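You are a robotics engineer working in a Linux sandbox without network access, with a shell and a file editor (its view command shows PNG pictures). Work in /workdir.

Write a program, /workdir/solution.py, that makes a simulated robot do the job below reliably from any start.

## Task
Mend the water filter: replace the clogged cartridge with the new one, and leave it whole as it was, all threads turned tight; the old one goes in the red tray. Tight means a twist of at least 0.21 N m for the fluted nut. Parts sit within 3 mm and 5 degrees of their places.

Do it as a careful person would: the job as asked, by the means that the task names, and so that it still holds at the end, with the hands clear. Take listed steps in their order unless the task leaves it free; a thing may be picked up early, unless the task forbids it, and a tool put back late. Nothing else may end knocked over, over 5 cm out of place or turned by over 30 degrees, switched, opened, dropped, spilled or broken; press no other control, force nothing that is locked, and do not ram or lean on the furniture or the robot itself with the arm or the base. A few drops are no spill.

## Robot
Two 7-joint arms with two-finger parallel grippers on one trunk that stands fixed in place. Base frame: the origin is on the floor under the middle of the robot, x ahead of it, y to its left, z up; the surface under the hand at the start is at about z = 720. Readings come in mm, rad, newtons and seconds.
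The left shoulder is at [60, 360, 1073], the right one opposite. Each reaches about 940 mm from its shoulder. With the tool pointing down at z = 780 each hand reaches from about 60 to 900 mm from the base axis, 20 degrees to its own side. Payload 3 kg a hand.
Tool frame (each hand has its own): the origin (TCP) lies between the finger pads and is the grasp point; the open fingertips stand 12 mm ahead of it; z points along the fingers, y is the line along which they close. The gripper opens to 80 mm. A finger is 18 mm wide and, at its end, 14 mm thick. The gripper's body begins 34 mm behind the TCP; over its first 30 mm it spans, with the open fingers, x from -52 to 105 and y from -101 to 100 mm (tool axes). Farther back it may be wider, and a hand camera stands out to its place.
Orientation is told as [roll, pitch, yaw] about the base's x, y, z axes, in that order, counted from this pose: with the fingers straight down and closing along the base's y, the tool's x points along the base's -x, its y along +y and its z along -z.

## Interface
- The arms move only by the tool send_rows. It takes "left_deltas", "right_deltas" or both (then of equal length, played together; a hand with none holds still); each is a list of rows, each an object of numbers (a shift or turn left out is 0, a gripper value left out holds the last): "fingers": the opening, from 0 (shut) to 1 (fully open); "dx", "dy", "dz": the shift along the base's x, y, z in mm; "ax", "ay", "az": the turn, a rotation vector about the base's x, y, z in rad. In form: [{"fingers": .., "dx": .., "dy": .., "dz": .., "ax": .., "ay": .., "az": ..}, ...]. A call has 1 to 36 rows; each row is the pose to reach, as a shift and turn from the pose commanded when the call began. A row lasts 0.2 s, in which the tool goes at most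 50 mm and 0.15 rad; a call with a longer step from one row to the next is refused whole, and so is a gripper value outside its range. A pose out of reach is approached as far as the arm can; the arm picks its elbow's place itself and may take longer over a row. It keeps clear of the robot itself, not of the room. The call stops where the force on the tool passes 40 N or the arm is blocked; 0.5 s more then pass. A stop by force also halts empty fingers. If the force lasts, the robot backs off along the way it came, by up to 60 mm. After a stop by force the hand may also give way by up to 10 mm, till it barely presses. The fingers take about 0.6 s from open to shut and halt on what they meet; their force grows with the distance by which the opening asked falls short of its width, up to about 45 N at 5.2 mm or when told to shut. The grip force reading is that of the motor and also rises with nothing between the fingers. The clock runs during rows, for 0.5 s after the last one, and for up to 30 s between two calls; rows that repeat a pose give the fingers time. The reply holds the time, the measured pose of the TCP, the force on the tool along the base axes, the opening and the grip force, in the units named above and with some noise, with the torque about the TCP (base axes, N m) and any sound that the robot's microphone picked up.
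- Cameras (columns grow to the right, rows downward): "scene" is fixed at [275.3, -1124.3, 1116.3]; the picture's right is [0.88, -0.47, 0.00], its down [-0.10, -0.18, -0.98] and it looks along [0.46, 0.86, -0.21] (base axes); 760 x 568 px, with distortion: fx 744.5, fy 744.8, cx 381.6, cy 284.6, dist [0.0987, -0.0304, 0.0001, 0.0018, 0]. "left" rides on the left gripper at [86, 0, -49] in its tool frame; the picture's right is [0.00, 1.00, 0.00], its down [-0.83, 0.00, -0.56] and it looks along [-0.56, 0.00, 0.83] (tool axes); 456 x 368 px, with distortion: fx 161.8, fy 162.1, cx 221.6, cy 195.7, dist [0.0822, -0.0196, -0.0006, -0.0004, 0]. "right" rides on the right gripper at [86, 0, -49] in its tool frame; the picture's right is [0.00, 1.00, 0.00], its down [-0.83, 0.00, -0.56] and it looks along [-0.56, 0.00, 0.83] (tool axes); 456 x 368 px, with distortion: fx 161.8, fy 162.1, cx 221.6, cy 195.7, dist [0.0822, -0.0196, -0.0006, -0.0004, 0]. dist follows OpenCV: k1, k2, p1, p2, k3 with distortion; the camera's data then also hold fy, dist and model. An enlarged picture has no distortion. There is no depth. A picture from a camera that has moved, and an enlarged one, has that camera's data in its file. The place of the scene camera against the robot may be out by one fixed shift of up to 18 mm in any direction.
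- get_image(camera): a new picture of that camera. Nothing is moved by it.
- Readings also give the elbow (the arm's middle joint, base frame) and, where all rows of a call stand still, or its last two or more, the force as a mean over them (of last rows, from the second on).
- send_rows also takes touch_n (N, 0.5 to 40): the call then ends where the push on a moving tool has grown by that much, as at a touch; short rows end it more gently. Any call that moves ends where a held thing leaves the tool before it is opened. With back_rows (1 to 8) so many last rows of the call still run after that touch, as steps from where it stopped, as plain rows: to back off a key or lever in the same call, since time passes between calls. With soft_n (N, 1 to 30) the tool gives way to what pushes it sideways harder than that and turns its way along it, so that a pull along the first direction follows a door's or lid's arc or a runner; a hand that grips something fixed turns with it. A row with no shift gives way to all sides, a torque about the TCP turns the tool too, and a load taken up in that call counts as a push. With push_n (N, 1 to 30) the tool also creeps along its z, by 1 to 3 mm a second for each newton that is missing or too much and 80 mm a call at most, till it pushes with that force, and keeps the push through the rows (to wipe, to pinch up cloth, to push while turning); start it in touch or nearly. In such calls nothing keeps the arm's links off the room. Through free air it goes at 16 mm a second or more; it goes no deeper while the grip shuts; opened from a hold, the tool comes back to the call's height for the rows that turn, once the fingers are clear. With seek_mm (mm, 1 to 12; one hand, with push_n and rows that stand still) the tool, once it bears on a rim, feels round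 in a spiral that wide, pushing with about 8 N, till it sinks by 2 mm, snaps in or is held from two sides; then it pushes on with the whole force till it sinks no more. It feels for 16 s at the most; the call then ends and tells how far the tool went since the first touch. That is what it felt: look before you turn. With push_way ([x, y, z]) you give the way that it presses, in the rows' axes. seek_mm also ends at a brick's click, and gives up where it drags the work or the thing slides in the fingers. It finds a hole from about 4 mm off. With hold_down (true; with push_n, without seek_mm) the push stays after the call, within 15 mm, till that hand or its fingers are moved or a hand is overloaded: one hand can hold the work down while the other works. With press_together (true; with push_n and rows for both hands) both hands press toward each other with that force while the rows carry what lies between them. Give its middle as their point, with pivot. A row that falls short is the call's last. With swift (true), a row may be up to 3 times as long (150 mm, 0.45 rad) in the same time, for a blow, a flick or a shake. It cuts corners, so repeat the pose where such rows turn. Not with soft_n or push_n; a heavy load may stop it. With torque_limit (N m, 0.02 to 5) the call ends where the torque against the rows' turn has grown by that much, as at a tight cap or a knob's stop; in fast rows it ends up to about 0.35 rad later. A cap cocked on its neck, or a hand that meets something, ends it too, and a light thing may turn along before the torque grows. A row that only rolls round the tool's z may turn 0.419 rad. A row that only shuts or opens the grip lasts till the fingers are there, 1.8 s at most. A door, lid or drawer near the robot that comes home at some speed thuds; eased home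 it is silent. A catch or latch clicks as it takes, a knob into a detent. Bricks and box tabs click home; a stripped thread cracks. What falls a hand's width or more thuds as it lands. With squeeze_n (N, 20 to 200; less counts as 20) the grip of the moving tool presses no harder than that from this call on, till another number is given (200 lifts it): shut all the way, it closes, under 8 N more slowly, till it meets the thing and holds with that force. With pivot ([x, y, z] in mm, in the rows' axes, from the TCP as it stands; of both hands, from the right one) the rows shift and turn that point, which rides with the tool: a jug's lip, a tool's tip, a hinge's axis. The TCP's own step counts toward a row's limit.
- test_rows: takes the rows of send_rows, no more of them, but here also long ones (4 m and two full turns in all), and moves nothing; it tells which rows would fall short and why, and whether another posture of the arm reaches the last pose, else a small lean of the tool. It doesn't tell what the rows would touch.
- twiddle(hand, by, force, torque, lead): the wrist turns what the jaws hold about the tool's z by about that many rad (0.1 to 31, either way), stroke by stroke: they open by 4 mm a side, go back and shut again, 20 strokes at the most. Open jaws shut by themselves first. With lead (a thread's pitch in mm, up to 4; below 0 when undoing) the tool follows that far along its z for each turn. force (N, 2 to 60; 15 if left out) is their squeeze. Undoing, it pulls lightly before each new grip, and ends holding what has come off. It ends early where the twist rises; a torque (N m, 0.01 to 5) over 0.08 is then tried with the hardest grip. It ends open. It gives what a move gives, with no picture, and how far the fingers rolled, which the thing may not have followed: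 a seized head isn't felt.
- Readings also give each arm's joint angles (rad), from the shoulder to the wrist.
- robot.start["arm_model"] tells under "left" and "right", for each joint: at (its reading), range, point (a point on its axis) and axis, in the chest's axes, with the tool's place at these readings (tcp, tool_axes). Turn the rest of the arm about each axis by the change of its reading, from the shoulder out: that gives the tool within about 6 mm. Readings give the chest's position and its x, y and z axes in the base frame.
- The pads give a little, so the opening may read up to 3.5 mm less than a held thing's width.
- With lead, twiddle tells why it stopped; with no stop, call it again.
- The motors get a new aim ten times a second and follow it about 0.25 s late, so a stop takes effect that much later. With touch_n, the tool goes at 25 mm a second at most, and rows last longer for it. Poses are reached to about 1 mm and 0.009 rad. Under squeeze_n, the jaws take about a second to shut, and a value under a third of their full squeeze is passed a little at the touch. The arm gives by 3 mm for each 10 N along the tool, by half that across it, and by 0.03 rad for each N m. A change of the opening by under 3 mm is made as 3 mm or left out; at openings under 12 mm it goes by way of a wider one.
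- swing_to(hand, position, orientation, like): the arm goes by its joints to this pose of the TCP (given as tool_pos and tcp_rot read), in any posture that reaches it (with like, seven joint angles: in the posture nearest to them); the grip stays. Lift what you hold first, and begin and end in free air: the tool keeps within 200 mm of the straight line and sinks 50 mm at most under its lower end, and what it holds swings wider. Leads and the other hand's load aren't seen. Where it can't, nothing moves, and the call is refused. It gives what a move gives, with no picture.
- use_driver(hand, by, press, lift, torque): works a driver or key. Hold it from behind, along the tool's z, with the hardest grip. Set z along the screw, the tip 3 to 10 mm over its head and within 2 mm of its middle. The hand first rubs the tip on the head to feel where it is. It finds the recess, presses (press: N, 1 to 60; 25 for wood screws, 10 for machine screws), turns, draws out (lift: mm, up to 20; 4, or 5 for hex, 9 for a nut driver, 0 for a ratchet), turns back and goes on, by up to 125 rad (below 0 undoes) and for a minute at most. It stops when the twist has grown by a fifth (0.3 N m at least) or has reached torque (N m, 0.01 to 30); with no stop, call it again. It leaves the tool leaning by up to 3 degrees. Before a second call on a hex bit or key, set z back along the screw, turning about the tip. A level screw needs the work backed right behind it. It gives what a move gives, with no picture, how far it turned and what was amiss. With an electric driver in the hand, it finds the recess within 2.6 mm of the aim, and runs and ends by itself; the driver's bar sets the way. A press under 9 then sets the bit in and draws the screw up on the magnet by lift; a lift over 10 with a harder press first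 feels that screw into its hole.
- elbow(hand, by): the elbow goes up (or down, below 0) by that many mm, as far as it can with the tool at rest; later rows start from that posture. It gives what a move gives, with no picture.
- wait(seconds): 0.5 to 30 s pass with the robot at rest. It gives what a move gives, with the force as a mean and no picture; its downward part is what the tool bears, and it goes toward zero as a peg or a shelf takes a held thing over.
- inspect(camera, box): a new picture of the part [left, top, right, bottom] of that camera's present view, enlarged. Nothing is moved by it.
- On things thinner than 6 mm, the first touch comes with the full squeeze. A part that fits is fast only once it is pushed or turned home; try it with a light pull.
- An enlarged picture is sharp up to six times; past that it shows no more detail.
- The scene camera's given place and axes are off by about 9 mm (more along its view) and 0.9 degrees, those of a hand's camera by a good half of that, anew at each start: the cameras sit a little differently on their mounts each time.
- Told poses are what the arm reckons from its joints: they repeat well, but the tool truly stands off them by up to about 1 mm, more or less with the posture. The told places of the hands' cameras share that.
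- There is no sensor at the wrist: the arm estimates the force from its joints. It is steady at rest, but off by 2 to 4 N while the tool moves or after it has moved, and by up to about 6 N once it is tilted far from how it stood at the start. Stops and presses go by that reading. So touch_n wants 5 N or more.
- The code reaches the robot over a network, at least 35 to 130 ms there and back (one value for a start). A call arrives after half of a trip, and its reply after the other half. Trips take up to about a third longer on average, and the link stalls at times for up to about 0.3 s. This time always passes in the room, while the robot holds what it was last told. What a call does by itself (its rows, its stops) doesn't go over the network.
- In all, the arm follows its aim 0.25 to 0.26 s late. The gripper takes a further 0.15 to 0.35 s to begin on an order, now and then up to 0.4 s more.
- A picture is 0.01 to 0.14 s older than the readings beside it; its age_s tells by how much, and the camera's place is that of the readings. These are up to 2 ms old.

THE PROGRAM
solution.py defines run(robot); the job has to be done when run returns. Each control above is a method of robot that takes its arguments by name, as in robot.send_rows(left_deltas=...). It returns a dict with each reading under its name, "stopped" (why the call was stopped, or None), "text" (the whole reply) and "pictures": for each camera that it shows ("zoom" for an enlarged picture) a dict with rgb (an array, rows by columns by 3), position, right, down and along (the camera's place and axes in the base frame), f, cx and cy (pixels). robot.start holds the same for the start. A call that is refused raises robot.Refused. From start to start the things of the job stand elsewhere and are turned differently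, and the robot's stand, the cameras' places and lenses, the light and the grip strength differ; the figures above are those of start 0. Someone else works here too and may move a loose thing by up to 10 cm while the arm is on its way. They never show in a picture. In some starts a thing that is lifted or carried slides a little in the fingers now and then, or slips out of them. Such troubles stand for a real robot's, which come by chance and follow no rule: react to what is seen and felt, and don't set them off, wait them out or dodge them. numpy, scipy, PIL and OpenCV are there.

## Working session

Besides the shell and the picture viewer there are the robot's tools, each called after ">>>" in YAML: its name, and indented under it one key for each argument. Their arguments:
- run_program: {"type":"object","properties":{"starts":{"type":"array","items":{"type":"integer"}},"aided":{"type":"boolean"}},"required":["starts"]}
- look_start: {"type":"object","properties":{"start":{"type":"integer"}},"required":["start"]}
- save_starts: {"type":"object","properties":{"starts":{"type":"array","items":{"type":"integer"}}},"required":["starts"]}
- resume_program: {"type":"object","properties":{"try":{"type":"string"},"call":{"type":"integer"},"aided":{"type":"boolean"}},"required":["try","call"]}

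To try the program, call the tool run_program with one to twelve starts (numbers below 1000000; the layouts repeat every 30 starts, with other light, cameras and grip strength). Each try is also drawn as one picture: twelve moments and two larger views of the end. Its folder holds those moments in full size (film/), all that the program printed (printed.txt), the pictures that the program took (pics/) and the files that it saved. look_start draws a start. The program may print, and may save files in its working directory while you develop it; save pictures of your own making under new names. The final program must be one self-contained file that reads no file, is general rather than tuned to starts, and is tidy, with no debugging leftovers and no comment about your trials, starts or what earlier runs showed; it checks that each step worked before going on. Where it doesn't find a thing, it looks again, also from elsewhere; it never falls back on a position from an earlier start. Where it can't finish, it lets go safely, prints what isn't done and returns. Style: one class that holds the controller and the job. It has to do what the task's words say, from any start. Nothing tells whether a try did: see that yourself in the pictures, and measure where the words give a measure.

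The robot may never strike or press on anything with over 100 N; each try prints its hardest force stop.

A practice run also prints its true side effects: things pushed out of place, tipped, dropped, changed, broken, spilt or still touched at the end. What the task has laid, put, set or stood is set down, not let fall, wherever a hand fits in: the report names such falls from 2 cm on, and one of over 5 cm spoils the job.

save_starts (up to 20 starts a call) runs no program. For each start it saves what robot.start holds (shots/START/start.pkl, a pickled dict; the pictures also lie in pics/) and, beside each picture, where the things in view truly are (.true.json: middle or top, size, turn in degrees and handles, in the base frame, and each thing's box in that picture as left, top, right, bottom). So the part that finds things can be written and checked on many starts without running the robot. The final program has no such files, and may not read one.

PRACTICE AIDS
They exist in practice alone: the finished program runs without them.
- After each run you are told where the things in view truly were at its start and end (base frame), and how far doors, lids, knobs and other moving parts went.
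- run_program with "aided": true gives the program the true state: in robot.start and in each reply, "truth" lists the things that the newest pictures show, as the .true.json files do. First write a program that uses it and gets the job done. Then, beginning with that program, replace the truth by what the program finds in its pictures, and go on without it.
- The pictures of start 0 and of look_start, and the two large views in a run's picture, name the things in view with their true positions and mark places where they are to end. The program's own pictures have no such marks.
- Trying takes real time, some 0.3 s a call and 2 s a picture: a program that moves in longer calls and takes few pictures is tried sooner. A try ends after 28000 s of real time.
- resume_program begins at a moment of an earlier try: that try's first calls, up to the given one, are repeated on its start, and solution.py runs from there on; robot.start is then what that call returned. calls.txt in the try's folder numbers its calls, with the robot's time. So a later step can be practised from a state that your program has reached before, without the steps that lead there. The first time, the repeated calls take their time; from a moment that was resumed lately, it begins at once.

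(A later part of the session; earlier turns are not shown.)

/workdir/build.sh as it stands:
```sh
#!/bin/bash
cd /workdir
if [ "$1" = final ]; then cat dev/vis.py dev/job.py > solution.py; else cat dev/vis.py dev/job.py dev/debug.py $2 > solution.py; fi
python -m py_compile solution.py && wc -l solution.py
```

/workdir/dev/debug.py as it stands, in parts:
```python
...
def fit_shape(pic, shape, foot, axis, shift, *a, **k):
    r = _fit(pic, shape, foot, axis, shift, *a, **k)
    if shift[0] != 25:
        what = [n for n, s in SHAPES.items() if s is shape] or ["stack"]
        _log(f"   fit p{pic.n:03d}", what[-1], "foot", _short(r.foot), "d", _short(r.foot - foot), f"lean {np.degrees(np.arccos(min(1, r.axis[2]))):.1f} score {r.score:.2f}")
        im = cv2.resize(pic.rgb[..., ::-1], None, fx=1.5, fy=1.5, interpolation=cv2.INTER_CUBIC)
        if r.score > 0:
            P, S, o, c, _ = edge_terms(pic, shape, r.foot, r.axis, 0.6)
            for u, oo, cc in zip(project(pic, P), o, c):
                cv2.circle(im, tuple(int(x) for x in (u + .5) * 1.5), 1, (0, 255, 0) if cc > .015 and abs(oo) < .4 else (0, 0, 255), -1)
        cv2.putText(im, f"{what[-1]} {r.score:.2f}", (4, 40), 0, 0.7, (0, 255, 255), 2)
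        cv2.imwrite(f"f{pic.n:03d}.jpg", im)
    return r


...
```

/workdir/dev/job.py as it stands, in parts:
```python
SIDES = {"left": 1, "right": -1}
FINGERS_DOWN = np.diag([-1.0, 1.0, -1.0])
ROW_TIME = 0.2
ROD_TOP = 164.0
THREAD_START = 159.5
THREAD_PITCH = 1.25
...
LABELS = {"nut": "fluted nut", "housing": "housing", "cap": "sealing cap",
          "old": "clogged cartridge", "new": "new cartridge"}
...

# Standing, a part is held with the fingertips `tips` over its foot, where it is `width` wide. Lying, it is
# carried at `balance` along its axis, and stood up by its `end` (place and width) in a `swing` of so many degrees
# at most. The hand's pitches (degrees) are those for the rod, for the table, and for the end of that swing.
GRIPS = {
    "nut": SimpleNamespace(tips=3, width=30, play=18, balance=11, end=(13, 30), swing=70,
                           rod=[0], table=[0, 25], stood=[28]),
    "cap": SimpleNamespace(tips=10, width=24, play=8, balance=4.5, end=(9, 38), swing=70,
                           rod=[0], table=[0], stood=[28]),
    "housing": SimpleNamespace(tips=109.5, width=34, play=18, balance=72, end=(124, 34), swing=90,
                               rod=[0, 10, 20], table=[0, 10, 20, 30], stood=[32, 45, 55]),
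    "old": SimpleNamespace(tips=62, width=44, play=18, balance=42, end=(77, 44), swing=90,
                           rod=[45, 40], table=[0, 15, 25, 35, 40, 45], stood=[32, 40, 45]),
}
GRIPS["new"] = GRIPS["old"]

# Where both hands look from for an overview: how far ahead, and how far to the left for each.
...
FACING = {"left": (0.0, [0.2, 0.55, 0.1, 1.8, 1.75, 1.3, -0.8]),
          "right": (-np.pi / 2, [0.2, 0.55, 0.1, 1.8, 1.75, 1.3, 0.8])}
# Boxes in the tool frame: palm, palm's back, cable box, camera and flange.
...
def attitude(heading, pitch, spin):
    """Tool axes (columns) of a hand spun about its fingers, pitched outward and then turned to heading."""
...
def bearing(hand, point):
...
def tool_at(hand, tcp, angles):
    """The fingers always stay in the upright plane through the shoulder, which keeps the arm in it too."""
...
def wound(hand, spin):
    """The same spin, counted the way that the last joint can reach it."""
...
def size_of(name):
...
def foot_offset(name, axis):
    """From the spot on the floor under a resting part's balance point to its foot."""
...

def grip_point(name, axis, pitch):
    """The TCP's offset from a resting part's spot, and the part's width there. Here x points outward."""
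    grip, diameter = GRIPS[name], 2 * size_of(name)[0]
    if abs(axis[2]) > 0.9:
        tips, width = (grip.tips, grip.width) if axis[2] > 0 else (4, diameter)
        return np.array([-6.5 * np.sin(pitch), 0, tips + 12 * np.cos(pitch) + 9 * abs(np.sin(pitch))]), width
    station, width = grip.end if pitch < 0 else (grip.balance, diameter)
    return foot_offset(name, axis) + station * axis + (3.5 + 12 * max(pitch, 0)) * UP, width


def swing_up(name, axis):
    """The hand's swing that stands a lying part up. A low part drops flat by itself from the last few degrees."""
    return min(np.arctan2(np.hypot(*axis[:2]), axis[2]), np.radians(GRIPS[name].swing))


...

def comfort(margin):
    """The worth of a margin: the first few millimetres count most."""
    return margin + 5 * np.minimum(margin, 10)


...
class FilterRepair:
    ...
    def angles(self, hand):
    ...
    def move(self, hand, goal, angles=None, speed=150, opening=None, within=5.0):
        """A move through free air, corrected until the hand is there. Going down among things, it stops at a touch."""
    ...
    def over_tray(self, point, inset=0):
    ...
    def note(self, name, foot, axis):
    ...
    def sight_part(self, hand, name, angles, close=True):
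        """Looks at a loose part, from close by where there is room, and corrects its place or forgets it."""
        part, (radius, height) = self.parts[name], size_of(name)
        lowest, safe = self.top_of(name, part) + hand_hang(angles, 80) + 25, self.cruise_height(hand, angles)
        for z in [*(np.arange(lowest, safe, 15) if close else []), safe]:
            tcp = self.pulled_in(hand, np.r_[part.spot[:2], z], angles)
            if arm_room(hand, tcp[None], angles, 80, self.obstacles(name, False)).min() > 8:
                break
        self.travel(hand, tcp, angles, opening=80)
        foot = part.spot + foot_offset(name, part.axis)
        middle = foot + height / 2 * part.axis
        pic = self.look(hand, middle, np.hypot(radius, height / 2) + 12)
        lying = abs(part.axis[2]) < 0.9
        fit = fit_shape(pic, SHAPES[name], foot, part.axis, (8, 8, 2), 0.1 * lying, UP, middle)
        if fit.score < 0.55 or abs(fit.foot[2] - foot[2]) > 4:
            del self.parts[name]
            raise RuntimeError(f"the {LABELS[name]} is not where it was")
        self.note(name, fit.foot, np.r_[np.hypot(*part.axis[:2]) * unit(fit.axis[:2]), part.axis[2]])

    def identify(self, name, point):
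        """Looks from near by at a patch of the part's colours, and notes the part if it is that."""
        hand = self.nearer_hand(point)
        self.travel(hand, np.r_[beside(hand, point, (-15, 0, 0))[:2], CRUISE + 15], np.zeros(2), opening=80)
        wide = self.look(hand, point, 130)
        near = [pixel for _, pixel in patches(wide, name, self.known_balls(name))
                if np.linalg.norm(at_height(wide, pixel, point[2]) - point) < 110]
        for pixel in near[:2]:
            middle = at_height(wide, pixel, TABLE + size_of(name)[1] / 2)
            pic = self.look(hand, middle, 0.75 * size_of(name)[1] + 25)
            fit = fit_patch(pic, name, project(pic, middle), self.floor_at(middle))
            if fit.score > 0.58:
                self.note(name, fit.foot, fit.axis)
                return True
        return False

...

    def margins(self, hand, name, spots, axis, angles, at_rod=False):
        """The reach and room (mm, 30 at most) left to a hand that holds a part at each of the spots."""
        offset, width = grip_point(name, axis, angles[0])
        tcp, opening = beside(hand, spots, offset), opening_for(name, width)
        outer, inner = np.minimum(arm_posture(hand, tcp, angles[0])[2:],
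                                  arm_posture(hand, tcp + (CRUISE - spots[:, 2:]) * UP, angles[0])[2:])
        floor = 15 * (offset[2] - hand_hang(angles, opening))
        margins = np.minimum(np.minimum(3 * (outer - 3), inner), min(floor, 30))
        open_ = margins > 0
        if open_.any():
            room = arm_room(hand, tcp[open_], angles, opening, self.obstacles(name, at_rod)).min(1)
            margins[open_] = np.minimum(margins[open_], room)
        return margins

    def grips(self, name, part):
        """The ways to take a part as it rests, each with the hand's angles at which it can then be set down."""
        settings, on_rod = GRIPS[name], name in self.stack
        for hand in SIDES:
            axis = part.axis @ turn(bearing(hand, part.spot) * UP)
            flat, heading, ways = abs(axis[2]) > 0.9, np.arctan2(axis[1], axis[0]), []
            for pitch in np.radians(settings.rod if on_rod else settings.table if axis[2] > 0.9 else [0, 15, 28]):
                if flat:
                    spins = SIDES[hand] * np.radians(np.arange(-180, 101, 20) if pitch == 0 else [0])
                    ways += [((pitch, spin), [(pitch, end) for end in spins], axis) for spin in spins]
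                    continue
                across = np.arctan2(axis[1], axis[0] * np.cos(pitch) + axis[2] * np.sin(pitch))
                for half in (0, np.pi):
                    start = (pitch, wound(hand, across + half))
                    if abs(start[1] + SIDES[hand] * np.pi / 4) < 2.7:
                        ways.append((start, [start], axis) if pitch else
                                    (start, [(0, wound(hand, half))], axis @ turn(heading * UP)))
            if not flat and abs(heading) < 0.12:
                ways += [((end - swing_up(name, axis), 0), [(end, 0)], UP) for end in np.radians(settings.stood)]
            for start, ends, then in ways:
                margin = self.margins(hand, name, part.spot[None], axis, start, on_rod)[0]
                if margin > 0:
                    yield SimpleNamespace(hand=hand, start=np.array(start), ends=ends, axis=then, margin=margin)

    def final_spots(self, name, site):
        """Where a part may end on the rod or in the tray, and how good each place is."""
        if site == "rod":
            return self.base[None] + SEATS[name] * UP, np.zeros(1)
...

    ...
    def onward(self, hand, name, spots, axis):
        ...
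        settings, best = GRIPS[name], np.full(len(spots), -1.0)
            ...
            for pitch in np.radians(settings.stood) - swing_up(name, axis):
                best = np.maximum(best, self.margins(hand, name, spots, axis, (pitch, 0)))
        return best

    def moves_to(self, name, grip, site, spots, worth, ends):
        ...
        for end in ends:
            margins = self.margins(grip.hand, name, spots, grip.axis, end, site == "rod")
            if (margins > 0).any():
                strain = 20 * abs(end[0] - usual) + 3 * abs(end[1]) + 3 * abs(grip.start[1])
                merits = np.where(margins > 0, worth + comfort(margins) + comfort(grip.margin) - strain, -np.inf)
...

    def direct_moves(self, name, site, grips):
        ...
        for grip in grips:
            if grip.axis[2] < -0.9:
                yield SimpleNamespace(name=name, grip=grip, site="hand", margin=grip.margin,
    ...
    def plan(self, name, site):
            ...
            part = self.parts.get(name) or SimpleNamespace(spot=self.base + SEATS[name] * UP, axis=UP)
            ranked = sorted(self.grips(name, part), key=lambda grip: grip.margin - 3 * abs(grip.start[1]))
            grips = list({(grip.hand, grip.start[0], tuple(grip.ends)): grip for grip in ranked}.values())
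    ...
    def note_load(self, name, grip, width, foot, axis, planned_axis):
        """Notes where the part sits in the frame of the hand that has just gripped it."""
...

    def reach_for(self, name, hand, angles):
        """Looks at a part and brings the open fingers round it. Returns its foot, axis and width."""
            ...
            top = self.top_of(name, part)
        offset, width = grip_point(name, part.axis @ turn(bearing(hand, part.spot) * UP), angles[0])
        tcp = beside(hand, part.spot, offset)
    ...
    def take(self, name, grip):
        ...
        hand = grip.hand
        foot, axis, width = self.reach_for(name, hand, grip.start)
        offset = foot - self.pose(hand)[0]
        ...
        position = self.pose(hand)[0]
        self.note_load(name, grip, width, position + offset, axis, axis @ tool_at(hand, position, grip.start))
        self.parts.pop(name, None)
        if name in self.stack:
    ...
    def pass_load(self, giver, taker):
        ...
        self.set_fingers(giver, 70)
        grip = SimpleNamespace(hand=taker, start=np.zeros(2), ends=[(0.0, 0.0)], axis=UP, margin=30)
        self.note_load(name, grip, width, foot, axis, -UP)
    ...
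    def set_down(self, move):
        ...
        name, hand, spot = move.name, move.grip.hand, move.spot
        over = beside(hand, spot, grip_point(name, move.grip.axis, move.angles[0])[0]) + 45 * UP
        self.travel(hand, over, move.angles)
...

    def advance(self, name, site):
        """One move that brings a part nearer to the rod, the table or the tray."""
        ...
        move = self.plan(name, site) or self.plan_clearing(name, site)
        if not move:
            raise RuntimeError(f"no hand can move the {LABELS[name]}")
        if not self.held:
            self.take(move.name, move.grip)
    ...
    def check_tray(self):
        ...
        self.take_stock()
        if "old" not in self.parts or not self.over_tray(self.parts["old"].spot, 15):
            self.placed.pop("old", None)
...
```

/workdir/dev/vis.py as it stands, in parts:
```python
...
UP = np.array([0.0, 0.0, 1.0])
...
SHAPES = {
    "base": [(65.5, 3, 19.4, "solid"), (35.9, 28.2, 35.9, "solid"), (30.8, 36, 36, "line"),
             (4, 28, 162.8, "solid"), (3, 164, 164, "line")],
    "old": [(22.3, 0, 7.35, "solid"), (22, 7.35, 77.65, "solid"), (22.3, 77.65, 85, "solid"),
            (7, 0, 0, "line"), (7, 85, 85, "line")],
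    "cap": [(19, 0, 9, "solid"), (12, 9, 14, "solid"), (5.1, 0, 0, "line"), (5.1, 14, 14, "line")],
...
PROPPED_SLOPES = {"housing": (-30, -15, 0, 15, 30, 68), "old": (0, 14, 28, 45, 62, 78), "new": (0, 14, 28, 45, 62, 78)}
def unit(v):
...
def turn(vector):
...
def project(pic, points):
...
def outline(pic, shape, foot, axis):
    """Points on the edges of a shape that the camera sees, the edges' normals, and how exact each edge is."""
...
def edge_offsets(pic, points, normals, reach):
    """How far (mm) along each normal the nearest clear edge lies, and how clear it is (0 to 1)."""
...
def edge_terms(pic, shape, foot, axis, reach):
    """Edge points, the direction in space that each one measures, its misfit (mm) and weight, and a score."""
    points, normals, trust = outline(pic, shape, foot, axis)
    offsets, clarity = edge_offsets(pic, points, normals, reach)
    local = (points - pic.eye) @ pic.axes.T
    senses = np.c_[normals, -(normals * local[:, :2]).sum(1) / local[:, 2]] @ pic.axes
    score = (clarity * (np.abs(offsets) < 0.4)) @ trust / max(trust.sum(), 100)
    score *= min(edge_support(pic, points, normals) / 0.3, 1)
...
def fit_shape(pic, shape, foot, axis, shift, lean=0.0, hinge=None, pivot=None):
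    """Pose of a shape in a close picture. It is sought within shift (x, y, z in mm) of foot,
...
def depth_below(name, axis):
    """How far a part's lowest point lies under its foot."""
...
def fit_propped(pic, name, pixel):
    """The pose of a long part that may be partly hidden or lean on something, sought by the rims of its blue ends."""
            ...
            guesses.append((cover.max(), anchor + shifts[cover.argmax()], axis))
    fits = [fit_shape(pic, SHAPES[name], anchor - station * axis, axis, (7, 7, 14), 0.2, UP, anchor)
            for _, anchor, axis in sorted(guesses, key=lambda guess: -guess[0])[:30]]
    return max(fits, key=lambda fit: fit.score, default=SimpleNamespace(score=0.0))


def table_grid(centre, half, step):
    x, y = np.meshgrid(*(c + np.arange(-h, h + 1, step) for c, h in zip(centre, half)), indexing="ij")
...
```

```bash
cd /workdir/dev; python - <<'EOF'
v=open('vis.py').read()
v=v.replace('''    fits = [fit_shape(pic, SHAPES[name], anchor - station * axis, axis, (7, 7, 14), 0.2, UP, anchor)
            for _, anchor, axis in sorted(guesses, key=lambda guess: -guess[0])[:30]]
    return max(fits, key=lambda fit: fit.score, default=SimpleNamespace(score=0.0))
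''','''    fits = [fit_shape(pic, SHAPES[name], anchor - station * axis, axis, (7, 7, 14), 0.2, UP, anchor)
            for _, anchor, axis in sorted(guesses, key=lambda guess: -guess[0])[:30]]
    fits = [fit_shape(pic, SHAPES[name], fit.foot, fit.axis, (4, 4, 4), 0.2, unit(np.cross(UP, fit.axis)),
                      fit.foot + station * fit.axis) for fit in sorted(fits, key=lambda fit: -fit.score)[:5]]
    return max(fits, key=lambda fit: fit.score, default=SimpleNamespace(score=0.0))
''')
open('vis.py','w').write(v)

j=open('job.py').read()
def rep(a,b,n=1):
    global j
    assert j.count(a)==n,(a,j.count(a))
    j=j.replace(a,b)
j=j.replace('[2]) > 0.9','[2]) > UPRIGHT').replace('[2]) < 0.9','[2]) < UPRIGHT').replace('[2] > 0.9','[2] > UPRIGHT').replace('[2] < -0.9','[2] < -UPRIGHT')
rep('ROW_TIME = 0.2\n','ROW_TIME = 0.2\nUPRIGHT = 0.97\n')
old=j[j.index('# Standing, a part is held'):j.index('GRIPS["new"] = ')]
rep(old,'''# Standing, a part is held with the fingertips `tips` over its foot, where it is `width` wide. Lying, it is
# carried at `balance` along its axis, or `shifts` from there, and stood up by its `end` (place and width) in a
# `swing` of so many degrees at most. The hand's pitches (degrees) are those for the rod, for the table, and for
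# the end of that swing.
GRIPS = {
    "nut": SimpleNamespace(tips=3, width=30, play=18, balance=11, shifts=[], end=(13, 30), swing=70,
                           rod=[0], table=[0, 25], stood=[28]),
    "cap": SimpleNamespace(tips=10, width=24, play=8, balance=4.5, shifts=[], end=(9, 38), swing=70,
                           rod=[0], table=[0], stood=[28]),
    "housing": SimpleNamespace(tips=109.5, width=34, play=18, balance=72, shifts=[24, -24, -48], end=(124, 34),
                               swing=90, rod=[0, 10, 20], table=[0, 10, 20, 30], stood=[32, 45, 55]),
    "old": SimpleNamespace(tips=62, width=44, play=18, balance=42, shifts=[16, -16, 32, -32], end=(77, 44),
                           swing=90, rod=[45, 40], table=[0, 15, 25, 35, 40, 45], stood=[32, 40, 45]),
}
''')
rep('"right": (-np.pi / 2, [0.2','"right": (-1.55, [0.2')
old=j[j.index('def grip_point('):j.index('def swing_up')]
rep(old,'''def grip_point(name, axis, pitch, hold=None):
    """The TCP's offset from a resting part's spot, and the part's width there. Here x points outward.
    A lying part is gripped at `hold`: a place along its axis, and its width at that place."""
    grip = GRIPS[name]
    if abs(axis[2]) > UPRIGHT:
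        tips, width = (grip.tips, grip.width) if axis[2] > 0 else (4, 2 * size_of(name)[0])
        rise = tips + 12 * np.cos(pitch) + 9 * abs(np.sin(pitch))
        return np.r_[(rise - grip.balance) * axis[:2] - [6.5 * np.sin(pitch), 0], rise], width
    return foot_offset(name, axis) + hold[0] * axis + (3.5 + 12 * max(pitch, 0)) * UP, hold[1]


def fits_in_hand(name, axis, angles, hold):
    """Whether the part stays clear of the palm."""
    tool, offset = attitude(0.0, *angles), grip_point(name, axis, angles[0], hold)[0]
    return depth_below(name, axis @ tool) + (offset - foot_offset(name, axis)) @ tool[:, 2] < 32


''')
rep('''    def margins(self, hand, name, spots, axis, angles, at_rod=False):''','''    def margins(self, hand, name, spots, axis, angles, at_rod=False, hold=None):''')
rep('offset, width = grip_point(name, axis, angles[0])\n        tcp, opening','offset, width = grip_point(name, axis, angles[0], hold)\n        tcp, opening')
old=j[j.index('    def grips(self'):j.index('    def final_spots')]
rep(old,'''    def grips(self, name, part):
        """The ways to take a part as it rests that a hand has reach and room for."""
        on_rod = name in self.stack
        for hand in SIDES:
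            axis = part.axis @ turn(bearing(hand, part.spot) * UP)
            for start, ends, then, hold, strain in ways_to_take(hand, name, axis, on_rod):
                if fits_in_hand(name, axis, start, hold):
                    margin = self.margins(hand, name, part.spot[None], axis, start, on_rod, hold)[0]
                    if margin > 0:
                        yield SimpleNamespace(hand=hand, start=np.array(start), ends=ends, axis=then, hold=hold,
                                              margin=margin, strain=strain + 3 * abs(start[1]))

''')
rep('''def comfort(margin):''','''def ways_to_take(hand, name, axis, on_rod):
    """For each way: the hand's angles, those at which it can then set the part down, the part's axis after that,
    the hold, and how awkward that is. Here x points outward."""
    settings, heading = GRIPS[name], np.arctan2(axis[1], axis[0])
    for pitch in np.radians(settings.rod if on_rod else settings.table if axis[2] > UPRIGHT else [0, 15, 28]):
        if abs(axis[2]) > UPRIGHT:
            spins = SIDES[hand] * np.radians(np.arange(-180, 101, 20) if pitch == 0 else [0])
            for spin in spins:
                yield (pitch, spin), [(pitch, end) for end in spins], np.sign(axis[2]) * UP, None, 0
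            continue
        across = np.arctan2(axis[1], axis[0] * np.cos(pitch) + axis[2] * np.sin(pitch))
        for half, shift in itertools.product((0, np.pi), [0] + settings.shifts):
            start, hold = (pitch, wound(hand, across + half)), (settings.balance + shift, 2 * size_of(name)[0])
            if abs(start[1] + SIDES[hand] * np.pi / 4) < 2.7:
                ends, then = ([start], axis) if pitch else ([(0, wound(hand, half))], axis @ turn(heading * UP))
                yield start, ends, then, hold, 0.4 * abs(shift)
    if abs(axis[2]) < UPRIGHT and abs(heading) < 0.12:
        for end in np.radians(settings.stood):
            yield (end - swing_up(name, axis), 0), [(end, 0)], UP, settings.end, 0


def comfort(margin):''')
rep('''best = np.maximum(best, self.margins(hand, name, spots, axis, (pitch, 0)))''','''best = np.maximum(best, self.margins(hand, name, spots, axis, (pitch, 0), hold=settings.end))''')
rep('''margins = self.margins(grip.hand, name, spots, grip.axis, end, site == "rod")''','''margins = self.margins(grip.hand, name, spots, grip.axis, end, site == "rod", grip.hold)''')
rep('3 * abs(end[1]) + 3 * abs(grip.start[1])','3 * abs(end[1]) + grip.strain')
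rep('key=lambda grip: grip.margin - 3 * abs(grip.start[1]))','key=lambda grip: comfort(grip.margin) - grip.strain)')
rep('def reach_for(self, name, hand, angles):','def reach_for(self, name, hand, angles, hold=None):')
rep('turn(bearing(hand, part.spot) * UP), angles[0])','turn(bearing(hand, part.spot) * UP), angles[0], hold)')
rep('self.reach_for(name, hand, grip.start)','self.reach_for(name, hand, grip.start, grip.hold)')
rep('ends=[(0.0, 0.0)], axis=UP, margin=30)','ends=[(0.0, 0.0)], axis=UP, hold=None, margin=30, strain=0)')
rep('grip_point(name, move.grip.axis, move.angles[0])[0])','grip_point(name, move.grip.axis, move.angles[0], move.grip.hold)[0])')
rep('''            if fit.score > 0.58:
                self.note(name, fit.foot, fit.axis)
''','''            if fit.score < 0.65 and name in PROPPED_SLOPES:
                fit = max(fit, fit_propped(pic, name, project(pic, middle)), key=lambda fit: fit.score)
            if fit.score > 0.58:
                self.note(name, fit.foot, fit.axis)
''')
rep('''        if not move:
            raise RuntimeError(f"no hand can move the {LABELS[name]}")
''','''        if not move and self.lies_at(name, site):
            self.placed[name] = site
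            return
        if not move:
            raise RuntimeError(f"no hand can move the {LABELS[name]}")
''')
rep('''    def advance(self, name, site):''','''    def lies_at(self, name, site):
        return name in self.parts and (site == "table" or site == "tray" and self.over_tray(self.parts[name].spot, 15))

    def advance(self, name, site):''')
rep('''if "old" not in self.parts or not self.over_tray(self.parts["old"].spot, 15):''','''if not self.lies_at("old", "tray"):''')
open('job.py','w').write(j)
EOF
python t8.py; python plan_test.py 2>&1 | cut -c1-200 | head -32
```

```text
016_start32 0.8 [695.3 129.8 762.5] 0.83 [711.2 170.3 757.9] 65.12640836686224 8.3 ([710.0, 170.0, 758.0], 115, -171.0)
016_start32 0.18 [732.  186.1 762.5] 0.83 [711.2 170.3 757.9] 65.1263384351758 8.3 ([710.0, 170.0, 758.0], 115, -171.0)
016_start35 0.91 [782.5  89.9 762.5] 0.91 [750.9 134.1 798.9] 23.085976298121956 5.9 ([751.0, 135.0, 798.0], 23, 0.0)
0 disc 0.94/0.48 3 nut>ta:L0 hou>ta:L0 cap>ta:L0 old>tr:R45 new>ro:L45 cap>ro:L0 hou>ro:L0 nut>ro:L0 2.6
1 disc 0.93/0.59 12 nut>ta:R0 hou>ta:R0 cap>ta:L0 old>tr:R45 new>ro:L45 cap>ro:L0 hou>ro:L0 nut>ro:R0 4.9
2 disc 0.95/0.73 7 nut>ta:L0 hou>ta:L0 cap>ta:L0 old>tr:R40m8 new>ta:L15m10 new>ro:R40m8 cap>ro:L0 hou>ro:L0 nut>ro:L0 5.5
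3 disc 0.91/0.71 6 nut>ta:R0 hou>ta:R0 cap>ta:R0 old>tr:L45 new>ro:L45 cap>ro:R0 hou>ro:R0 nut>ro:R0 4.6
4 disc 0.91/0.73 15 nut>ta:L0 hou>ta:L0 cap>ta:L0 old>tr:L45 new>ro:L45 cap>ro:L0 hou>ro:L0 nut>ro:L0 3.2
5 disc 0.95/0.64 5 nut>ta:L0 hou>ta:L0 cap>ta:L0 old>tr:L45 new>ta:L25m6 new>ro:L40 cap>ro:L0 hou>ro:L0 nut>ro:L0 3.3
6 disc 0.91/0.67 3 nut>ta:L0 hou>ta:L0 cap>ta:L0 old>tr:L45 new>ro:L45 cap>ro:L0 hou>ro:L0 nut>ro:L0 3.1
7 disc 0.96/0.70 5 nut>ta:R0 hou>ta:R0 cap>ta:L0 old>tr:R40m16 new>ro:L45m14 cap>ro:L0 hou>ro:R0 nut>ro:R0 4.7
8 disc 0.94/0.67 21 nut>ta:R0 hou>ta:R10 cap>ta:R0 old>tr:R45 new>ro:L45 cap>ro:R0 hou>ro:R10 nut>ro:R0 3.1
9 disc 0.97/0.80 6 nut>ta:L0 hou>ta:L10 cap>ta:L0 old>tr:L40 new>ro:R45m17 cap>ro:L0 hou>ro:L10 nut>ro:L0 3.2
10 disc 0.89/0.57 15 nut>ta:L0 hou>ta:L10 cap>ta:L0 old>tr:R40m20 new>ro:L45 cap>ro:L0 hou>ro:L10 nut>ro:L0 2.4
11 disc 0.91/0.70 13 nut>ta:R0 hou>ta:R10 cap>ta:R0 old>ta:L40 old>tr:R0 new>ro:L40 cap>ro:R0 hou>ro:L10 nut>ro:R0 6.5
12 disc 0.95/0.39 2 nut>ta:R0 hou>ta:R0 cap>ta:R0 old>ta:L45 old>tr:R0 new>ro:L45 cap>ro:R0 hou>ro:R0 nut>ro:R0 3.2
13 disc 0.92/0.65 10 nut>ta:R0m9 hou>ta:R10 cap>ta:R0m8 old>tr:R45 new>ro:L40 cap>ro:R0m8 hou>ro:R10 nut>ro:R0m9 4.9
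14 disc 0.90/0.66 5 nut>ta:L0 hou>ta:L0 cap>ta:L0 old>tr:R45m18 new>ro:R45m18 cap>ro:L0 hou>ro:L0 nut>ro:L0 3.3
15 disc 0.95/0.55 1 nut>ta:L0 hou>ta:R0 cap>ta:L0 old>tr:R40m9 new>ro:L45 cap>ro:L0 hou>ro:R0 nut>ro:L0 5.6
16 disc 0.90/0.78 22 nut>ta:L0 hou>ta:R10 cap>ta:L0 old>ta:L40 old>tr:R35 new>ro:L45 cap>ro:L0 hou>ro:L0 nut>ro:L0 4.1
17 disc 0.96/0.72 10 nut>ta:L0 hou>ta:R0 cap>ta:R0 old>tr:L45 new>ro:L45 cap>ro:R0 hou>ro:R0 nut>ro:L0 6.1
18 disc 0.96/0.93 11 nut>ta:L0 hou>ta:R0 cap>ta:L0 old>tr:R40 new>ro:R45 cap>ro:L0 hou>ro:L0 nut>ro:L0 5.3
19 disc 0.91/0.54 4 nut>ta:L0 hou>ta:L0 cap>ta:L0 old>tr:R40 new>ro:L45 cap>ro:L0 hou>ro:L0 nut>ro:L0 3.3
20 disc 0.95/0.66 12 nut>ta:L0 hou>ta:L10 cap>ta:L0 old>tr:R45 new>ro:R45 cap>ro:L0 hou>ro:L10 nut>ro:L0 3.2
21 disc 0.96/0.50 5 nut>ta:R0 hou>ta:R0 cap>ta:L0 old>tr:R40 new>ro:R45 cap>ro:L0 hou>ro:L0 nut>ro:R0 5.5
22 disc 0.94/0.60 11 nut>ta:L0 hou>ta:L0 cap>ta:L0 old>ta:L45 old>tr:R0 new>ro:L45 cap>ro:L0 hou>ro:L0 nut>ro:L0 3.2
23 disc 0.95/0.60 4 nut>ta:L0 hou>ta:R10 cap>ta:L0 old>ta:L45 old>tr:R0 new>ro:L45 cap>ro:L0 hou>ro:L0 nut>ro:L0 6.8
24 disc 0.97/0.74 8 nut>ta:R0 hou>ta:R10 cap>ta:L0 old>tr:R45 new>ro:L45 cap>ro:L0 hou>ro:L0 nut>ro:R0 6.7
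25 disc 0.96/0.73 14 nut>ta:L0 hou>ta:L10 cap>ta:R0 old>tr:L45 new>ro:L40 cap>ro:R0 hou>ro:L10 nut>ro:R0 5.4
26 disc 0.93/0.62 4 nut>ta:L0 hou>ta:R0 cap>ta:L0 old>tr:R45 new>ro:L45 cap>ro:L0 hou>ro:R0 nut>ro:R0 5.8
27 disc 0.94/0.89 9 nut>ta:L0 hou>ta:L0 cap>ta:L0 old>tr:L45 new>ro:L40 cap>ro:L0 hou>ro:L0 nut>ro:L0 2.7
28 disc 0.96/0.63 9 nut>ta:L0 hou>ta:L0 cap>ta:L0 old>tr:L45 new>ro:L45 cap>ro:L0 hou>ro:L0 nut>ro:L0 2.8
29 disc 0.94/0.50 6 nut>ta:R0 hou>ta:L0 cap>ta:L0 old>ta:L40 old>tr:R0 new>ro:L40 cap>ro:L0 hou>ro:L0 nut>ro:R0 5.8
```

```bash
cd /workdir/dev; python - <<'EOF'
j=open('job.py').read()
a='''        self.note_load(name, grip, width, position + offset, axis, axis @ tool_at(hand, position, grip.start))
'''
b='''        planned = np.sign(axis[2]) * UP if abs(axis[2]) > UPRIGHT else axis
        self.note_load(name, grip, width, position + offset, axis, planned @ tool_at(hand, position, grip.start))
'''
assert a in j
open('job.py','w').write(j.replace(a,b))
EOF
cd ..; ./build.sh final
```

```text
1452 solution.py
```

>>> run_program:
  starts: [100,101,102,103,104,105,106,107,108,109,110,111]

```text
start 100: the program ran to its end; ended at 799 s after 272 calls; force stops 0; side effects: none; picture: runs/017_start100/film.png
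truly, at the start (base frame, mm): water filter base middle [810.0, 67.0, 802.0], turned -94.0 degrees; new cartridge middle [813.0, 270.0, 762.0], turned -16.0 degrees; sealing cap middle [798.0, 88.0, 840.0], turned -94.0 degrees; clear filter housing middle [798.0, 88.0, 810.0], turned -94.0 degrees; fluted nut middle [798.0, 88.0, 880.0], turned -94.0 degrees; clogged cartridge middle [798.0, 88.0, 790.0], turned -94.0 degrees; scrap top [727.0, -355.0, 724.0], turned -128.0 degrees; red tray middle [727.0, -355.0, 735.0], turned -128.0 degrees
truly, at the end (base frame, mm): water filter base middle [810.0, 67.0, 802.0], turned -94.0 degrees; new cartridge middle [798.0, 87.0, 790.0], turned -30.0 degrees; sealing cap middle [798.0, 88.0, 840.0], turned -88.0 degrees; clear filter housing middle [798.0, 88.0, 810.0], turned -89.0 degrees; fluted nut middle [798.0, 88.0, 880.0], turned -103.0 degrees; clogged cartridge middle [726.0, -354.0, 766.0], turned -124.0 degrees; scrap top [727.0, -355.0, 724.0], turned -128.0 degrees; red tray middle [727.0, -355.0, 735.0], turned -128.0 degrees

start 101: the program ran to its end; ended at 900 s after 332 calls; force stops 0; side effects: none; picture: runs/017_start101/film.png
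truly, at the start (base frame, mm): water filter base middle [787.0, -25.0, 802.0], turned -43.0 degrees; new cartridge middle [730.0, 259.0, 762.0], turned 77.0 degrees; sealing cap middle [764.0, -20.0, 840.0], turned -43.0 degrees; clear filter housing middle [764.0, -20.0, 810.0], turned -43.0 degrees; fluted nut middle [764.0, -20.0, 880.0], turned -43.0 degrees; clogged cartridge middle [764.0, -20.0, 790.0], turned -43.0 degrees; scrap top [794.0, -267.0, 724.0], turned -54.0 degrees; red tray middle [794.0, -267.0, 735.0], turned -54.0 degrees
truly, at the end (base frame, mm): water filter base middle [787.0, -25.0, 802.0], turned -43.0 degrees; new cartridge middle [764.0, -20.0, 790.0], turned 53.0 degrees; sealing cap middle [764.0, -21.0, 840.0], turned -43.0 degrees; clear filter housing middle [763.0, -20.0, 810.0], turned -39.0 degrees; fluted nut middle [764.0, -20.0, 880.0], turned 127.0 degrees; clogged cartridge middle [793.0, -270.0, 766.0], turned -65.0 degrees; scrap top [794.0, -267.0, 724.0], turned -54.0 degrees

start 102: the program ran to its end; ended at 943 s after 366 calls; force stops 0; side effects: none; picture: runs/017_start102/film.png
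truly, at the start (base frame, mm): water filter base middle [762.0, -116.0, 802.0], turned -131.0 degrees; new cartridge middle [860.0, 78.0, 762.0], turned -143.0 degrees; sealing cap middle [765.0, -92.0, 840.0], turned -131.0 degrees; clear filter housing middle [765.0, -92.0, 810.0], turned -131.0 degrees; fluted nut middle [765.0, -92.0, 880.0], turned -131.0 degrees; clogged cartridge middle [765.0, -92.0, 790.0], turned -131.0 degrees; scrap top [831.0, -426.0, 724.0], turned -105.0 degrees; red tray middle [831.0, -426.0, 735.0], turned -105.0 degrees
truly, at the end (base frame, mm): water filter base middle [762.0, -116.0, 802.0], turned -131.0 degrees; new cartridge middle [765.0, -93.0, 790.0], turned -156.0 degrees; sealing cap middle [766.0, -92.0, 840.0], turned -161.0 degrees; clear filter housing middle [765.0, -93.0, 810.0], turned -133.0 degrees; fluted nut middle [765.0, -92.0, 880.0], turned 25.0 degrees; clogged cartridge middle [829.0, -428.0, 766.0], turned -162.0 degrees; scrap top [831.0, -426.0, 724.0], turned -105.0 degrees

start 103: the program ran to its end; ended at 781 s after 267 calls; force stops 0; side effects: none; picture: runs/017_start103/film.png
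truly, at the start (base frame, mm): water filter base middle [805.0, -16.0, 802.0], turned -38.0 degrees; new cartridge middle [721.0, 289.0, 762.0], turned -176.0 degrees; sealing cap middle [781.0, -14.0, 840.0], turned -38.0 degrees; clear filter housing middle [781.0, -14.0, 810.0], turned -38.0 degrees; fluted nut middle [781.0, -14.0, 880.0], turned -38.0 degrees; clogged cartridge middle [781.0, -14.0, 790.0], turned -38.0 degrees; scrap top [865.0, -314.0, 724.0], turned -114.0 degrees
truly, at the end (base frame, mm): water filter base middle [805.0, -17.0, 802.0], turned -40.0 degrees; new cartridge middle [782.0, -14.0, 790.0], turned 161.0 degrees; sealing cap middle [781.0, -14.0, 840.0], turned -42.0 degrees; clear filter housing middle [781.0, -14.0, 810.0], turned -41.0 degrees; fluted nut middle [781.0, -14.0, 880.0], turned 114.0 degrees; clogged cartridge middle [845.0, -323.0, 766.0], turned -63.0 degrees; scrap top [865.0, -314.0, 724.0], turned -114.0 degrees

start 104: the program ran to its end; ended at 828 s after 271 calls; force stops 0; side effects: none; picture: runs/017_start104/film.png
truly, at the start (base frame, mm): water filter base middle [795.0, 66.0, 802.0], turned -97.0 degrees; new cartridge middle [663.0, 290.0, 762.0], turned 77.0 degrees; sealing cap middle [785.0, 88.0, 840.0], turned -97.0 degrees; clear filter housing middle [785.0, 88.0, 810.0], turned -97.0 degrees; fluted nut middle [785.0, 88.0, 880.0], turned -97.0 degrees; clogged cartridge middle [785.0, 88.0, 790.0], turned -97.0 degrees; scrap top [784.0, -360.0, 724.0], turned -78.0 degrees
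truly, at the end (base frame, mm): water filter base middle [795.0, 66.0, 802.0], turned -97.0 degrees; new cartridge middle [785.0, 88.0, 790.0], turned 54.0 degrees; sealing cap middle [785.0, 88.0, 840.0], turned -88.0 degrees; clear filter housing middle [785.0, 88.0, 810.0], turned -96.0 degrees; fluted nut middle [785.0, 88.0, 880.0], turned -104.0 degrees; clogged cartridge middle [784.0, -361.0, 766.0], turned -123.0 degrees; scrap top [784.0, -360.0, 724.0], turned -78.0 degrees; red tray middle [784.0, -360.0, 735.0], turned -78.0 degrees

start 105: the program ran to its end; ended at 790 s after 270 calls; force stops 0; side effects: none; picture: runs/017_start105/film.png
truly, at the start (base frame, mm): water filter base middle [759.0, -41.0, 802.0], turned -46.0 degrees; new cartridge middle [820.0, 168.0, 762.0], turned -21.0 degrees; sealing cap middle [736.0, -35.0, 840.0], turned -46.0 degrees; clear filter housing middle [736.0, -35.0, 810.0], turned -46.0 degrees; fluted nut middle [736.0, -35.0, 880.0], turned -46.0 degrees; clogged cartridge middle [736.0, -35.0, 790.0], turned -46.0 degrees; scrap top [736.0, -313.0, 724.0], turned -74.0 degrees; red tray middle [736.0, -313.0, 735.0], turned -74.0 degrees
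truly, at the end (base frame, mm): water filter base middle [759.0, -41.0, 802.0], turned -46.0 degrees; new cartridge middle [736.0, -36.0, 790.0], turned -37.0 degrees; sealing cap middle [736.0, -35.0, 840.0], turned -53.0 degrees; clear filter housing middle [735.0, -36.0, 810.0], turned -41.0 degrees; fluted nut middle [736.0, -35.0, 880.0], turned 120.0 degrees; clogged cartridge middle [732.0, -351.0, 766.0], turned -66.0 degrees; scrap top [736.0, -313.0, 724.0], turned -74.0 degrees; red tray middle [736.0, -313.0, 735.0], turned -74.0 degrees

start 106: the program ran to its end; ended at 844 s after 293 calls; force stops 0; side effects: none; picture: runs/017_start106/film.png
truly, at the start (base frame, mm): water filter base middle [738.0, 74.0, 802.0], turned -109.0 degrees; new cartridge middle [816.0, 236.0, 762.0], turned -128.0 degrees; sealing cap middle [733.0, 98.0, 840.0], turned -109.0 degrees; clear filter housing middle [733.0, 98.0, 810.0], turned -109.0 degrees; fluted nut middle [733.0, 98.0, 880.0], turned -109.0 degrees; clogged cartridge middle [733.0, 98.0, 790.0], turned -109.0 degrees; scrap top [783.0, -202.0, 724.0], turned -63.0 degrees; red tray middle [783.0, -202.0, 735.0], turned -63.0 degrees
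truly, at the end (base frame, mm): water filter base middle [738.0, 74.0, 802.0], turned -110.0 degrees; new cartridge middle [733.0, 98.0, 790.0], turned -138.0 degrees; sealing cap middle [733.0, 97.0, 840.0], turned -100.0 degrees; clear filter housing middle [733.0, 97.0, 810.0], turned -103.0 degrees; fluted nut middle [733.0, 98.0, 880.0], turned -126.0 degrees; clogged cartridge middle [784.0, -204.0, 766.0], turned -130.0 degrees; scrap top [783.0, -202.0, 724.0], turned -63.0 degrees

start 107: the program ran to its end; ended at 802 s after 266 calls; force stops 0; side effects: none; picture: runs/017_start107/film.png
truly, at the start (base frame, mm): water filter base middle [761.0, -26.0, 802.0], turned -48.0 degrees; new cartridge middle [764.0, 221.0, 762.0], turned -36.0 degrees; sealing cap middle [738.0, -20.0, 840.0], turned -48.0 degrees; clear filter housing middle [738.0, -20.0, 810.0], turned -48.0 degrees; fluted nut middle [738.0, -20.0, 880.0], turned -48.0 degrees; clogged cartridge middle [738.0, -20.0, 790.0], turned -48.0 degrees; scrap top [660.0, -296.0, 724.0], turned -68.0 degrees; red tray middle [660.0, -296.0, 735.0], turned -68.0 degrees
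truly, at the end (base frame, mm): water filter base middle [761.0, -26.0, 802.0], turned -48.0 degrees; new cartridge middle [738.0, -20.0, 790.0], turned -53.0 degrees; sealing cap middle [738.0, -20.0, 840.0], turned -41.0 degrees; clear filter housing middle [739.0, -20.0, 810.0], turned -47.0 degrees; fluted nut middle [738.0, -20.0, 880.0], turned -67.0 degrees; clogged cartridge middle [660.0, -297.0, 766.0], turned -70.0 degrees; scrap top [660.0, -296.0, 724.0], turned -68.0 degrees; red tray middle [660.0, -296.0, 735.0], turned -68.0 degrees

start 108: the program ran to its end; ended at 816 s after 283 calls; force stops 0; side effects: none; picture: runs/017_start108/film.png
truly, at the start (base frame, mm): water filter base middle [717.0, -3.0, 802.0], turned -26.0 degrees; new cartridge middle [675.0, 197.0, 762.0], turned 112.0 degrees; sealing cap middle [693.0, -6.0, 840.0], turned -26.0 degrees; clear filter housing middle [693.0, -6.0, 810.0], turned -26.0 degrees; fluted nut middle [693.0, -6.0, 880.0], turned -26.0 degrees; clogged cartridge middle [693.0, -6.0, 790.0], turned -26.0 degrees; scrap top [717.0, -319.0, 724.0], turned -95.0 degrees; red tray middle [717.0, -319.0, 735.0], turned -95.0 degrees
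truly, at the end (base frame, mm): water filter base middle [717.0, -3.0, 802.0], turned -26.0 degrees; new cartridge middle [694.0, -6.0, 790.0], turned 97.0 degrees; sealing cap middle [694.0, -7.0, 840.0], turned -26.0 degrees; clear filter housing middle [693.0, -6.0, 810.0], turned -21.0 degrees; fluted nut middle [693.0, -6.0, 880.0], turned -47.0 degrees; clogged cartridge middle [718.0, -321.0, 766.0], turned -53.0 degrees; scrap top [717.0, -319.0, 724.0], turned -95.0 degrees; red tray middle [717.0, -319.0, 735.0], turned -95.0 degrees

start 109: the program ran to its end; ended at 784 s after 267 calls; force stops 0; side effects: none; picture: runs/017_start109/film.png
truly, at the start (base frame, mm): water filter base middle [803.0, 73.0, 802.0], turned -34.0 degrees; new cartridge middle [744.0, 272.0, 762.0], turned 27.0 degrees; sealing cap middle [779.0, 74.0, 840.0], turned -34.0 degrees; clear filter housing middle [779.0, 74.0, 810.0], turned -34.0 degrees; fluted nut middle [779.0, 74.0, 880.0], turned -34.0 degrees; clogged cartridge middle [779.0, 74.0, 790.0], turned -34.0 degrees; scrap top [741.0, -222.0, 724.0], turned -82.0 degrees; red tray middle [741.0, -222.0, 735.0], turned -82.0 degrees
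truly, at the end (base frame, mm): water filter base middle [803.0, 73.0, 802.0], turned -34.0 degrees; new cartridge middle [778.0, 73.0, 790.0], turned 11.0 degrees; sealing cap middle [779.0, 73.0, 840.0], turned -36.0 degrees; clear filter housing middle [779.0, 74.0, 810.0], turned -34.0 degrees; fluted nut middle [779.0, 74.0, 880.0], turned -66.0 degrees; clogged cartridge middle [731.0, -257.0, 766.0], turned -57.0 degrees; scrap top [741.0, -222.0, 724.0], turned -82.0 degrees

start 110: the program ran to its end; ended at 928 s after 302 calls; force stops 0; side effects: none; picture: runs/017_start110/film.png
truly, at the start (base frame, mm): water filter base middle [813.0, 66.0, 802.0], turned -40.0 degrees; new cartridge middle [658.0, 240.0, 762.0], turned 39.0 degrees; sealing cap middle [789.0, 69.0, 840.0], turned -40.0 degrees; clear filter housing middle [789.0, 69.0, 810.0], turned -40.0 degrees; fluted nut middle [789.0, 69.0, 880.0], turned -40.0 degrees; clogged cartridge middle [789.0, 69.0, 790.0], turned -40.0 degrees; scrap top [745.0, -349.0, 724.0], turned -114.0 degrees
truly, at the end (base frame, mm): water filter base middle [813.0, 66.0, 802.0], turned -40.0 degrees; new cartridge middle [788.0, 69.0, 790.0], turned 21.0 degrees; sealing cap middle [788.0, 69.0, 840.0], turned -42.0 degrees; clear filter housing middle [788.0, 69.0, 810.0], turned -44.0 degrees; fluted nut middle [789.0, 69.0, 880.0], turned -59.0 degrees; clogged cartridge middle [744.0, -349.0, 766.0], turned -69.0 degrees; scrap top [745.0, -349.0, 724.0], turned -114.0 degrees; red tray middle [745.0, -349.0, 735.0], turned -114.0 degrees

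start 111: the program ran to its end; ended at 802 s after 272 calls; force stops 0; side effects: none; picture: runs/017_start111/film.png
truly, at the start (base frame, mm): water filter base middle [738.0, -9.0, 802.0], turned -54.0 degrees; new cartridge middle [676.0, 235.0, 762.0], turned 59.0 degrees; sealing cap middle [715.0, 0.0, 840.0], turned -54.0 degrees; clear filter housing middle [715.0, 0.0, 810.0], turned -54.0 degrees; fluted nut middle [715.0, 0.0, 880.0], turned -54.0 degrees; clogged cartridge middle [715.0, 0.0, 790.0], turned -54.0 degrees; scrap top [734.0, -311.0, 724.0], turned -112.0 degrees; red tray middle [734.0, -311.0, 735.0], turned -112.0 degrees
truly, at the end (base frame, mm): water filter base middle [738.0, -9.0, 802.0], turned -54.0 degrees; new cartridge middle [716.0, 0.0, 790.0], turned 45.0 degrees; sealing cap middle [715.0, 0.0, 840.0], turned -52.0 degrees; clear filter housing middle [716.0, 0.0, 810.0], turned -50.0 degrees; fluted nut middle [715.0, 0.0, 880.0], turned 130.0 degrees; clogged cartridge middle [734.0, -313.0, 766.0], turned -79.0 degrees; scrap top [734.0, -311.0, 724.0], turned -112.0 degrees; red tray middle [734.0, -311.0, 735.0], turned -112.0 degrees
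```

```bash
cd /workdir; cp solution.py dev/solution_017.py; for s in $(seq 100 111); do echo "$s: $(cat runs/017_start$s/printed.txt | head -3)"; done; tail -32 runs/017_start102/calls.txt | cut -c1-170; grep -c . runs/017_start102/calls.txt
```

```text
100: 
101: 
102: 
103: 
104: 
105: 
106: 
107: 
108: 
109: 
110: 
111: 
335 864.2 s twiddle
336 899.9 s twiddle
337 901.1 s send_rows
338 902.5 s send_rows
339 904.8 s send_rows
340 904.9 s inspect
341 905.0 s inspect
342 906.3 s send_rows
343 907.2 s send_rows
344 909.0 s send_rows
345 910.4 s send_rows
346 911.3 s send_rows
347 916.9 s send_rows
348 918.2 s send_rows
349 919.6 s send_rows
350 921.0 s send_rows
351 921.0 s inspect
352 921.2 s inspect
353 924.8 s send_rows
354 927.2 s send_rows
355 927.2 s inspect
356 929.6 s send_rows
357 931.8 s send_rows
358 931.8 s inspect
359 934.4 s send_rows
360 934.5 s inspect
361 934.7 s inspect
362 938.1 s send_rows
363 939.0 s send_rows
364 939.1 s inspect
365 940.1 s send_rows
366 943.3 s send_rows
366
```

View /workdir/runs/017_start102/film.png

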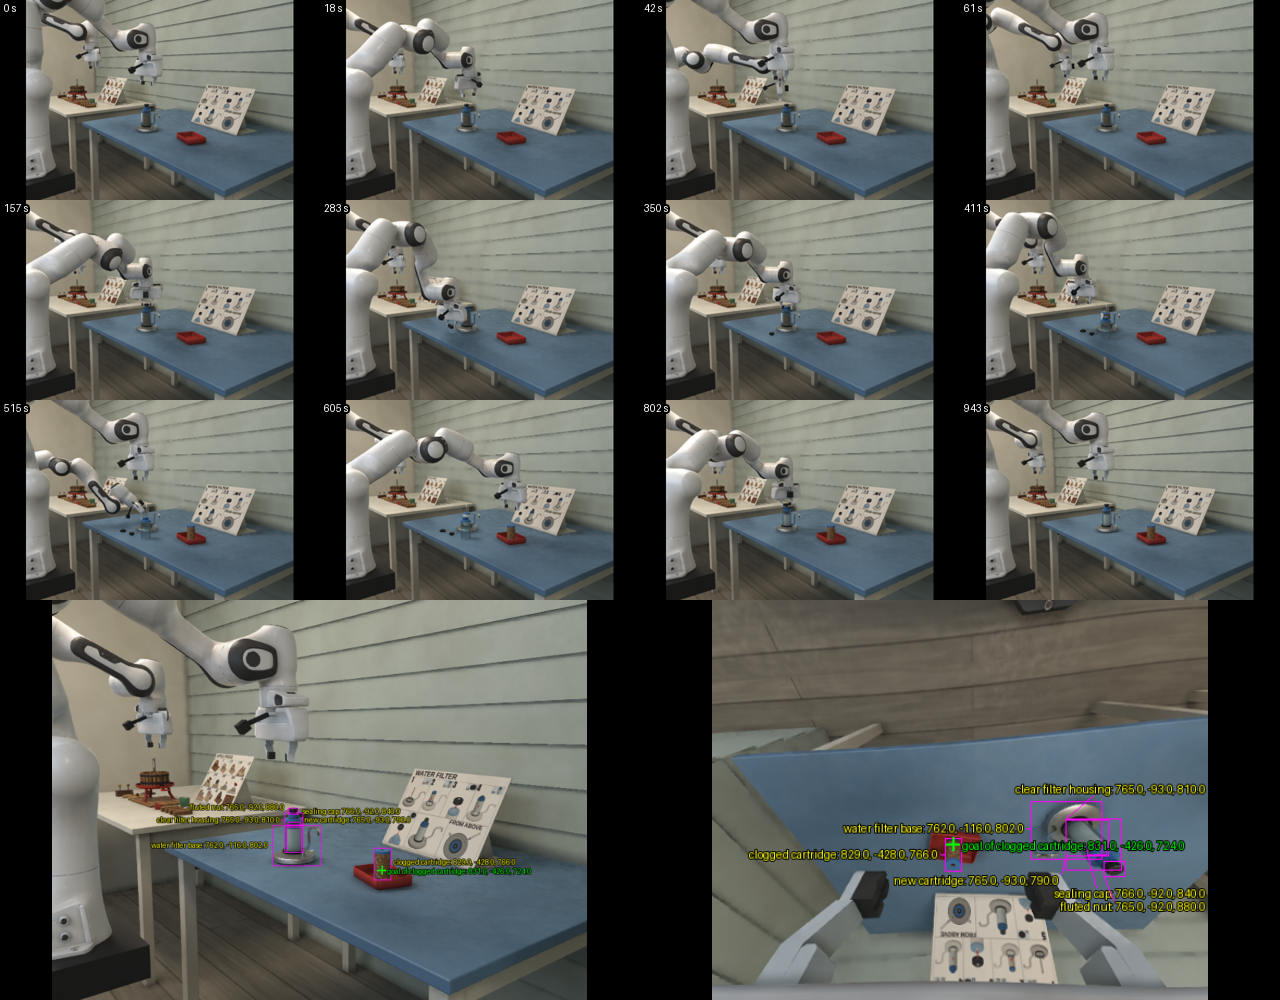

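```bash
cd /workdir; python - <<'EOF'
v=open('dev/vis.py').read()
a='''    points, normals, trust = outline(pic, shape, foot, axis)
    offsets, clarity = edge_offsets(pic, points, normals, reach)
'''
b='''    points, normals, trust = outline(pic, shape, foot, axis)
    if not len(points):
        return points, points, trust, trust, 0.0
    offsets, clarity = edge_offsets(pic, points, normals, reach)
'''
assert a in v
open('dev/vis.py','w').write(v.replace(a,b))
d=open('dev/debug.py').read()
d=d.replace('''    if shift[0] != 25:
''','''    if shift[0] != 25 and (shift[0] not in (7, 13) or r.score > 0.5):
''')
open('dev/debug.py','w').write(d)
EOF
cat > /tmp/cfg.py <<'EOF'

_SEED, _RATE, _MAX = 2, 0.2, 3
_BIAS = {}
_DROPS = {}
EOF
cat /tmp/cfg.py dev/hook.py > /tmp/extra.py; ./build.sh x /tmp/extra.py
```

```text
1635 solution.py
```

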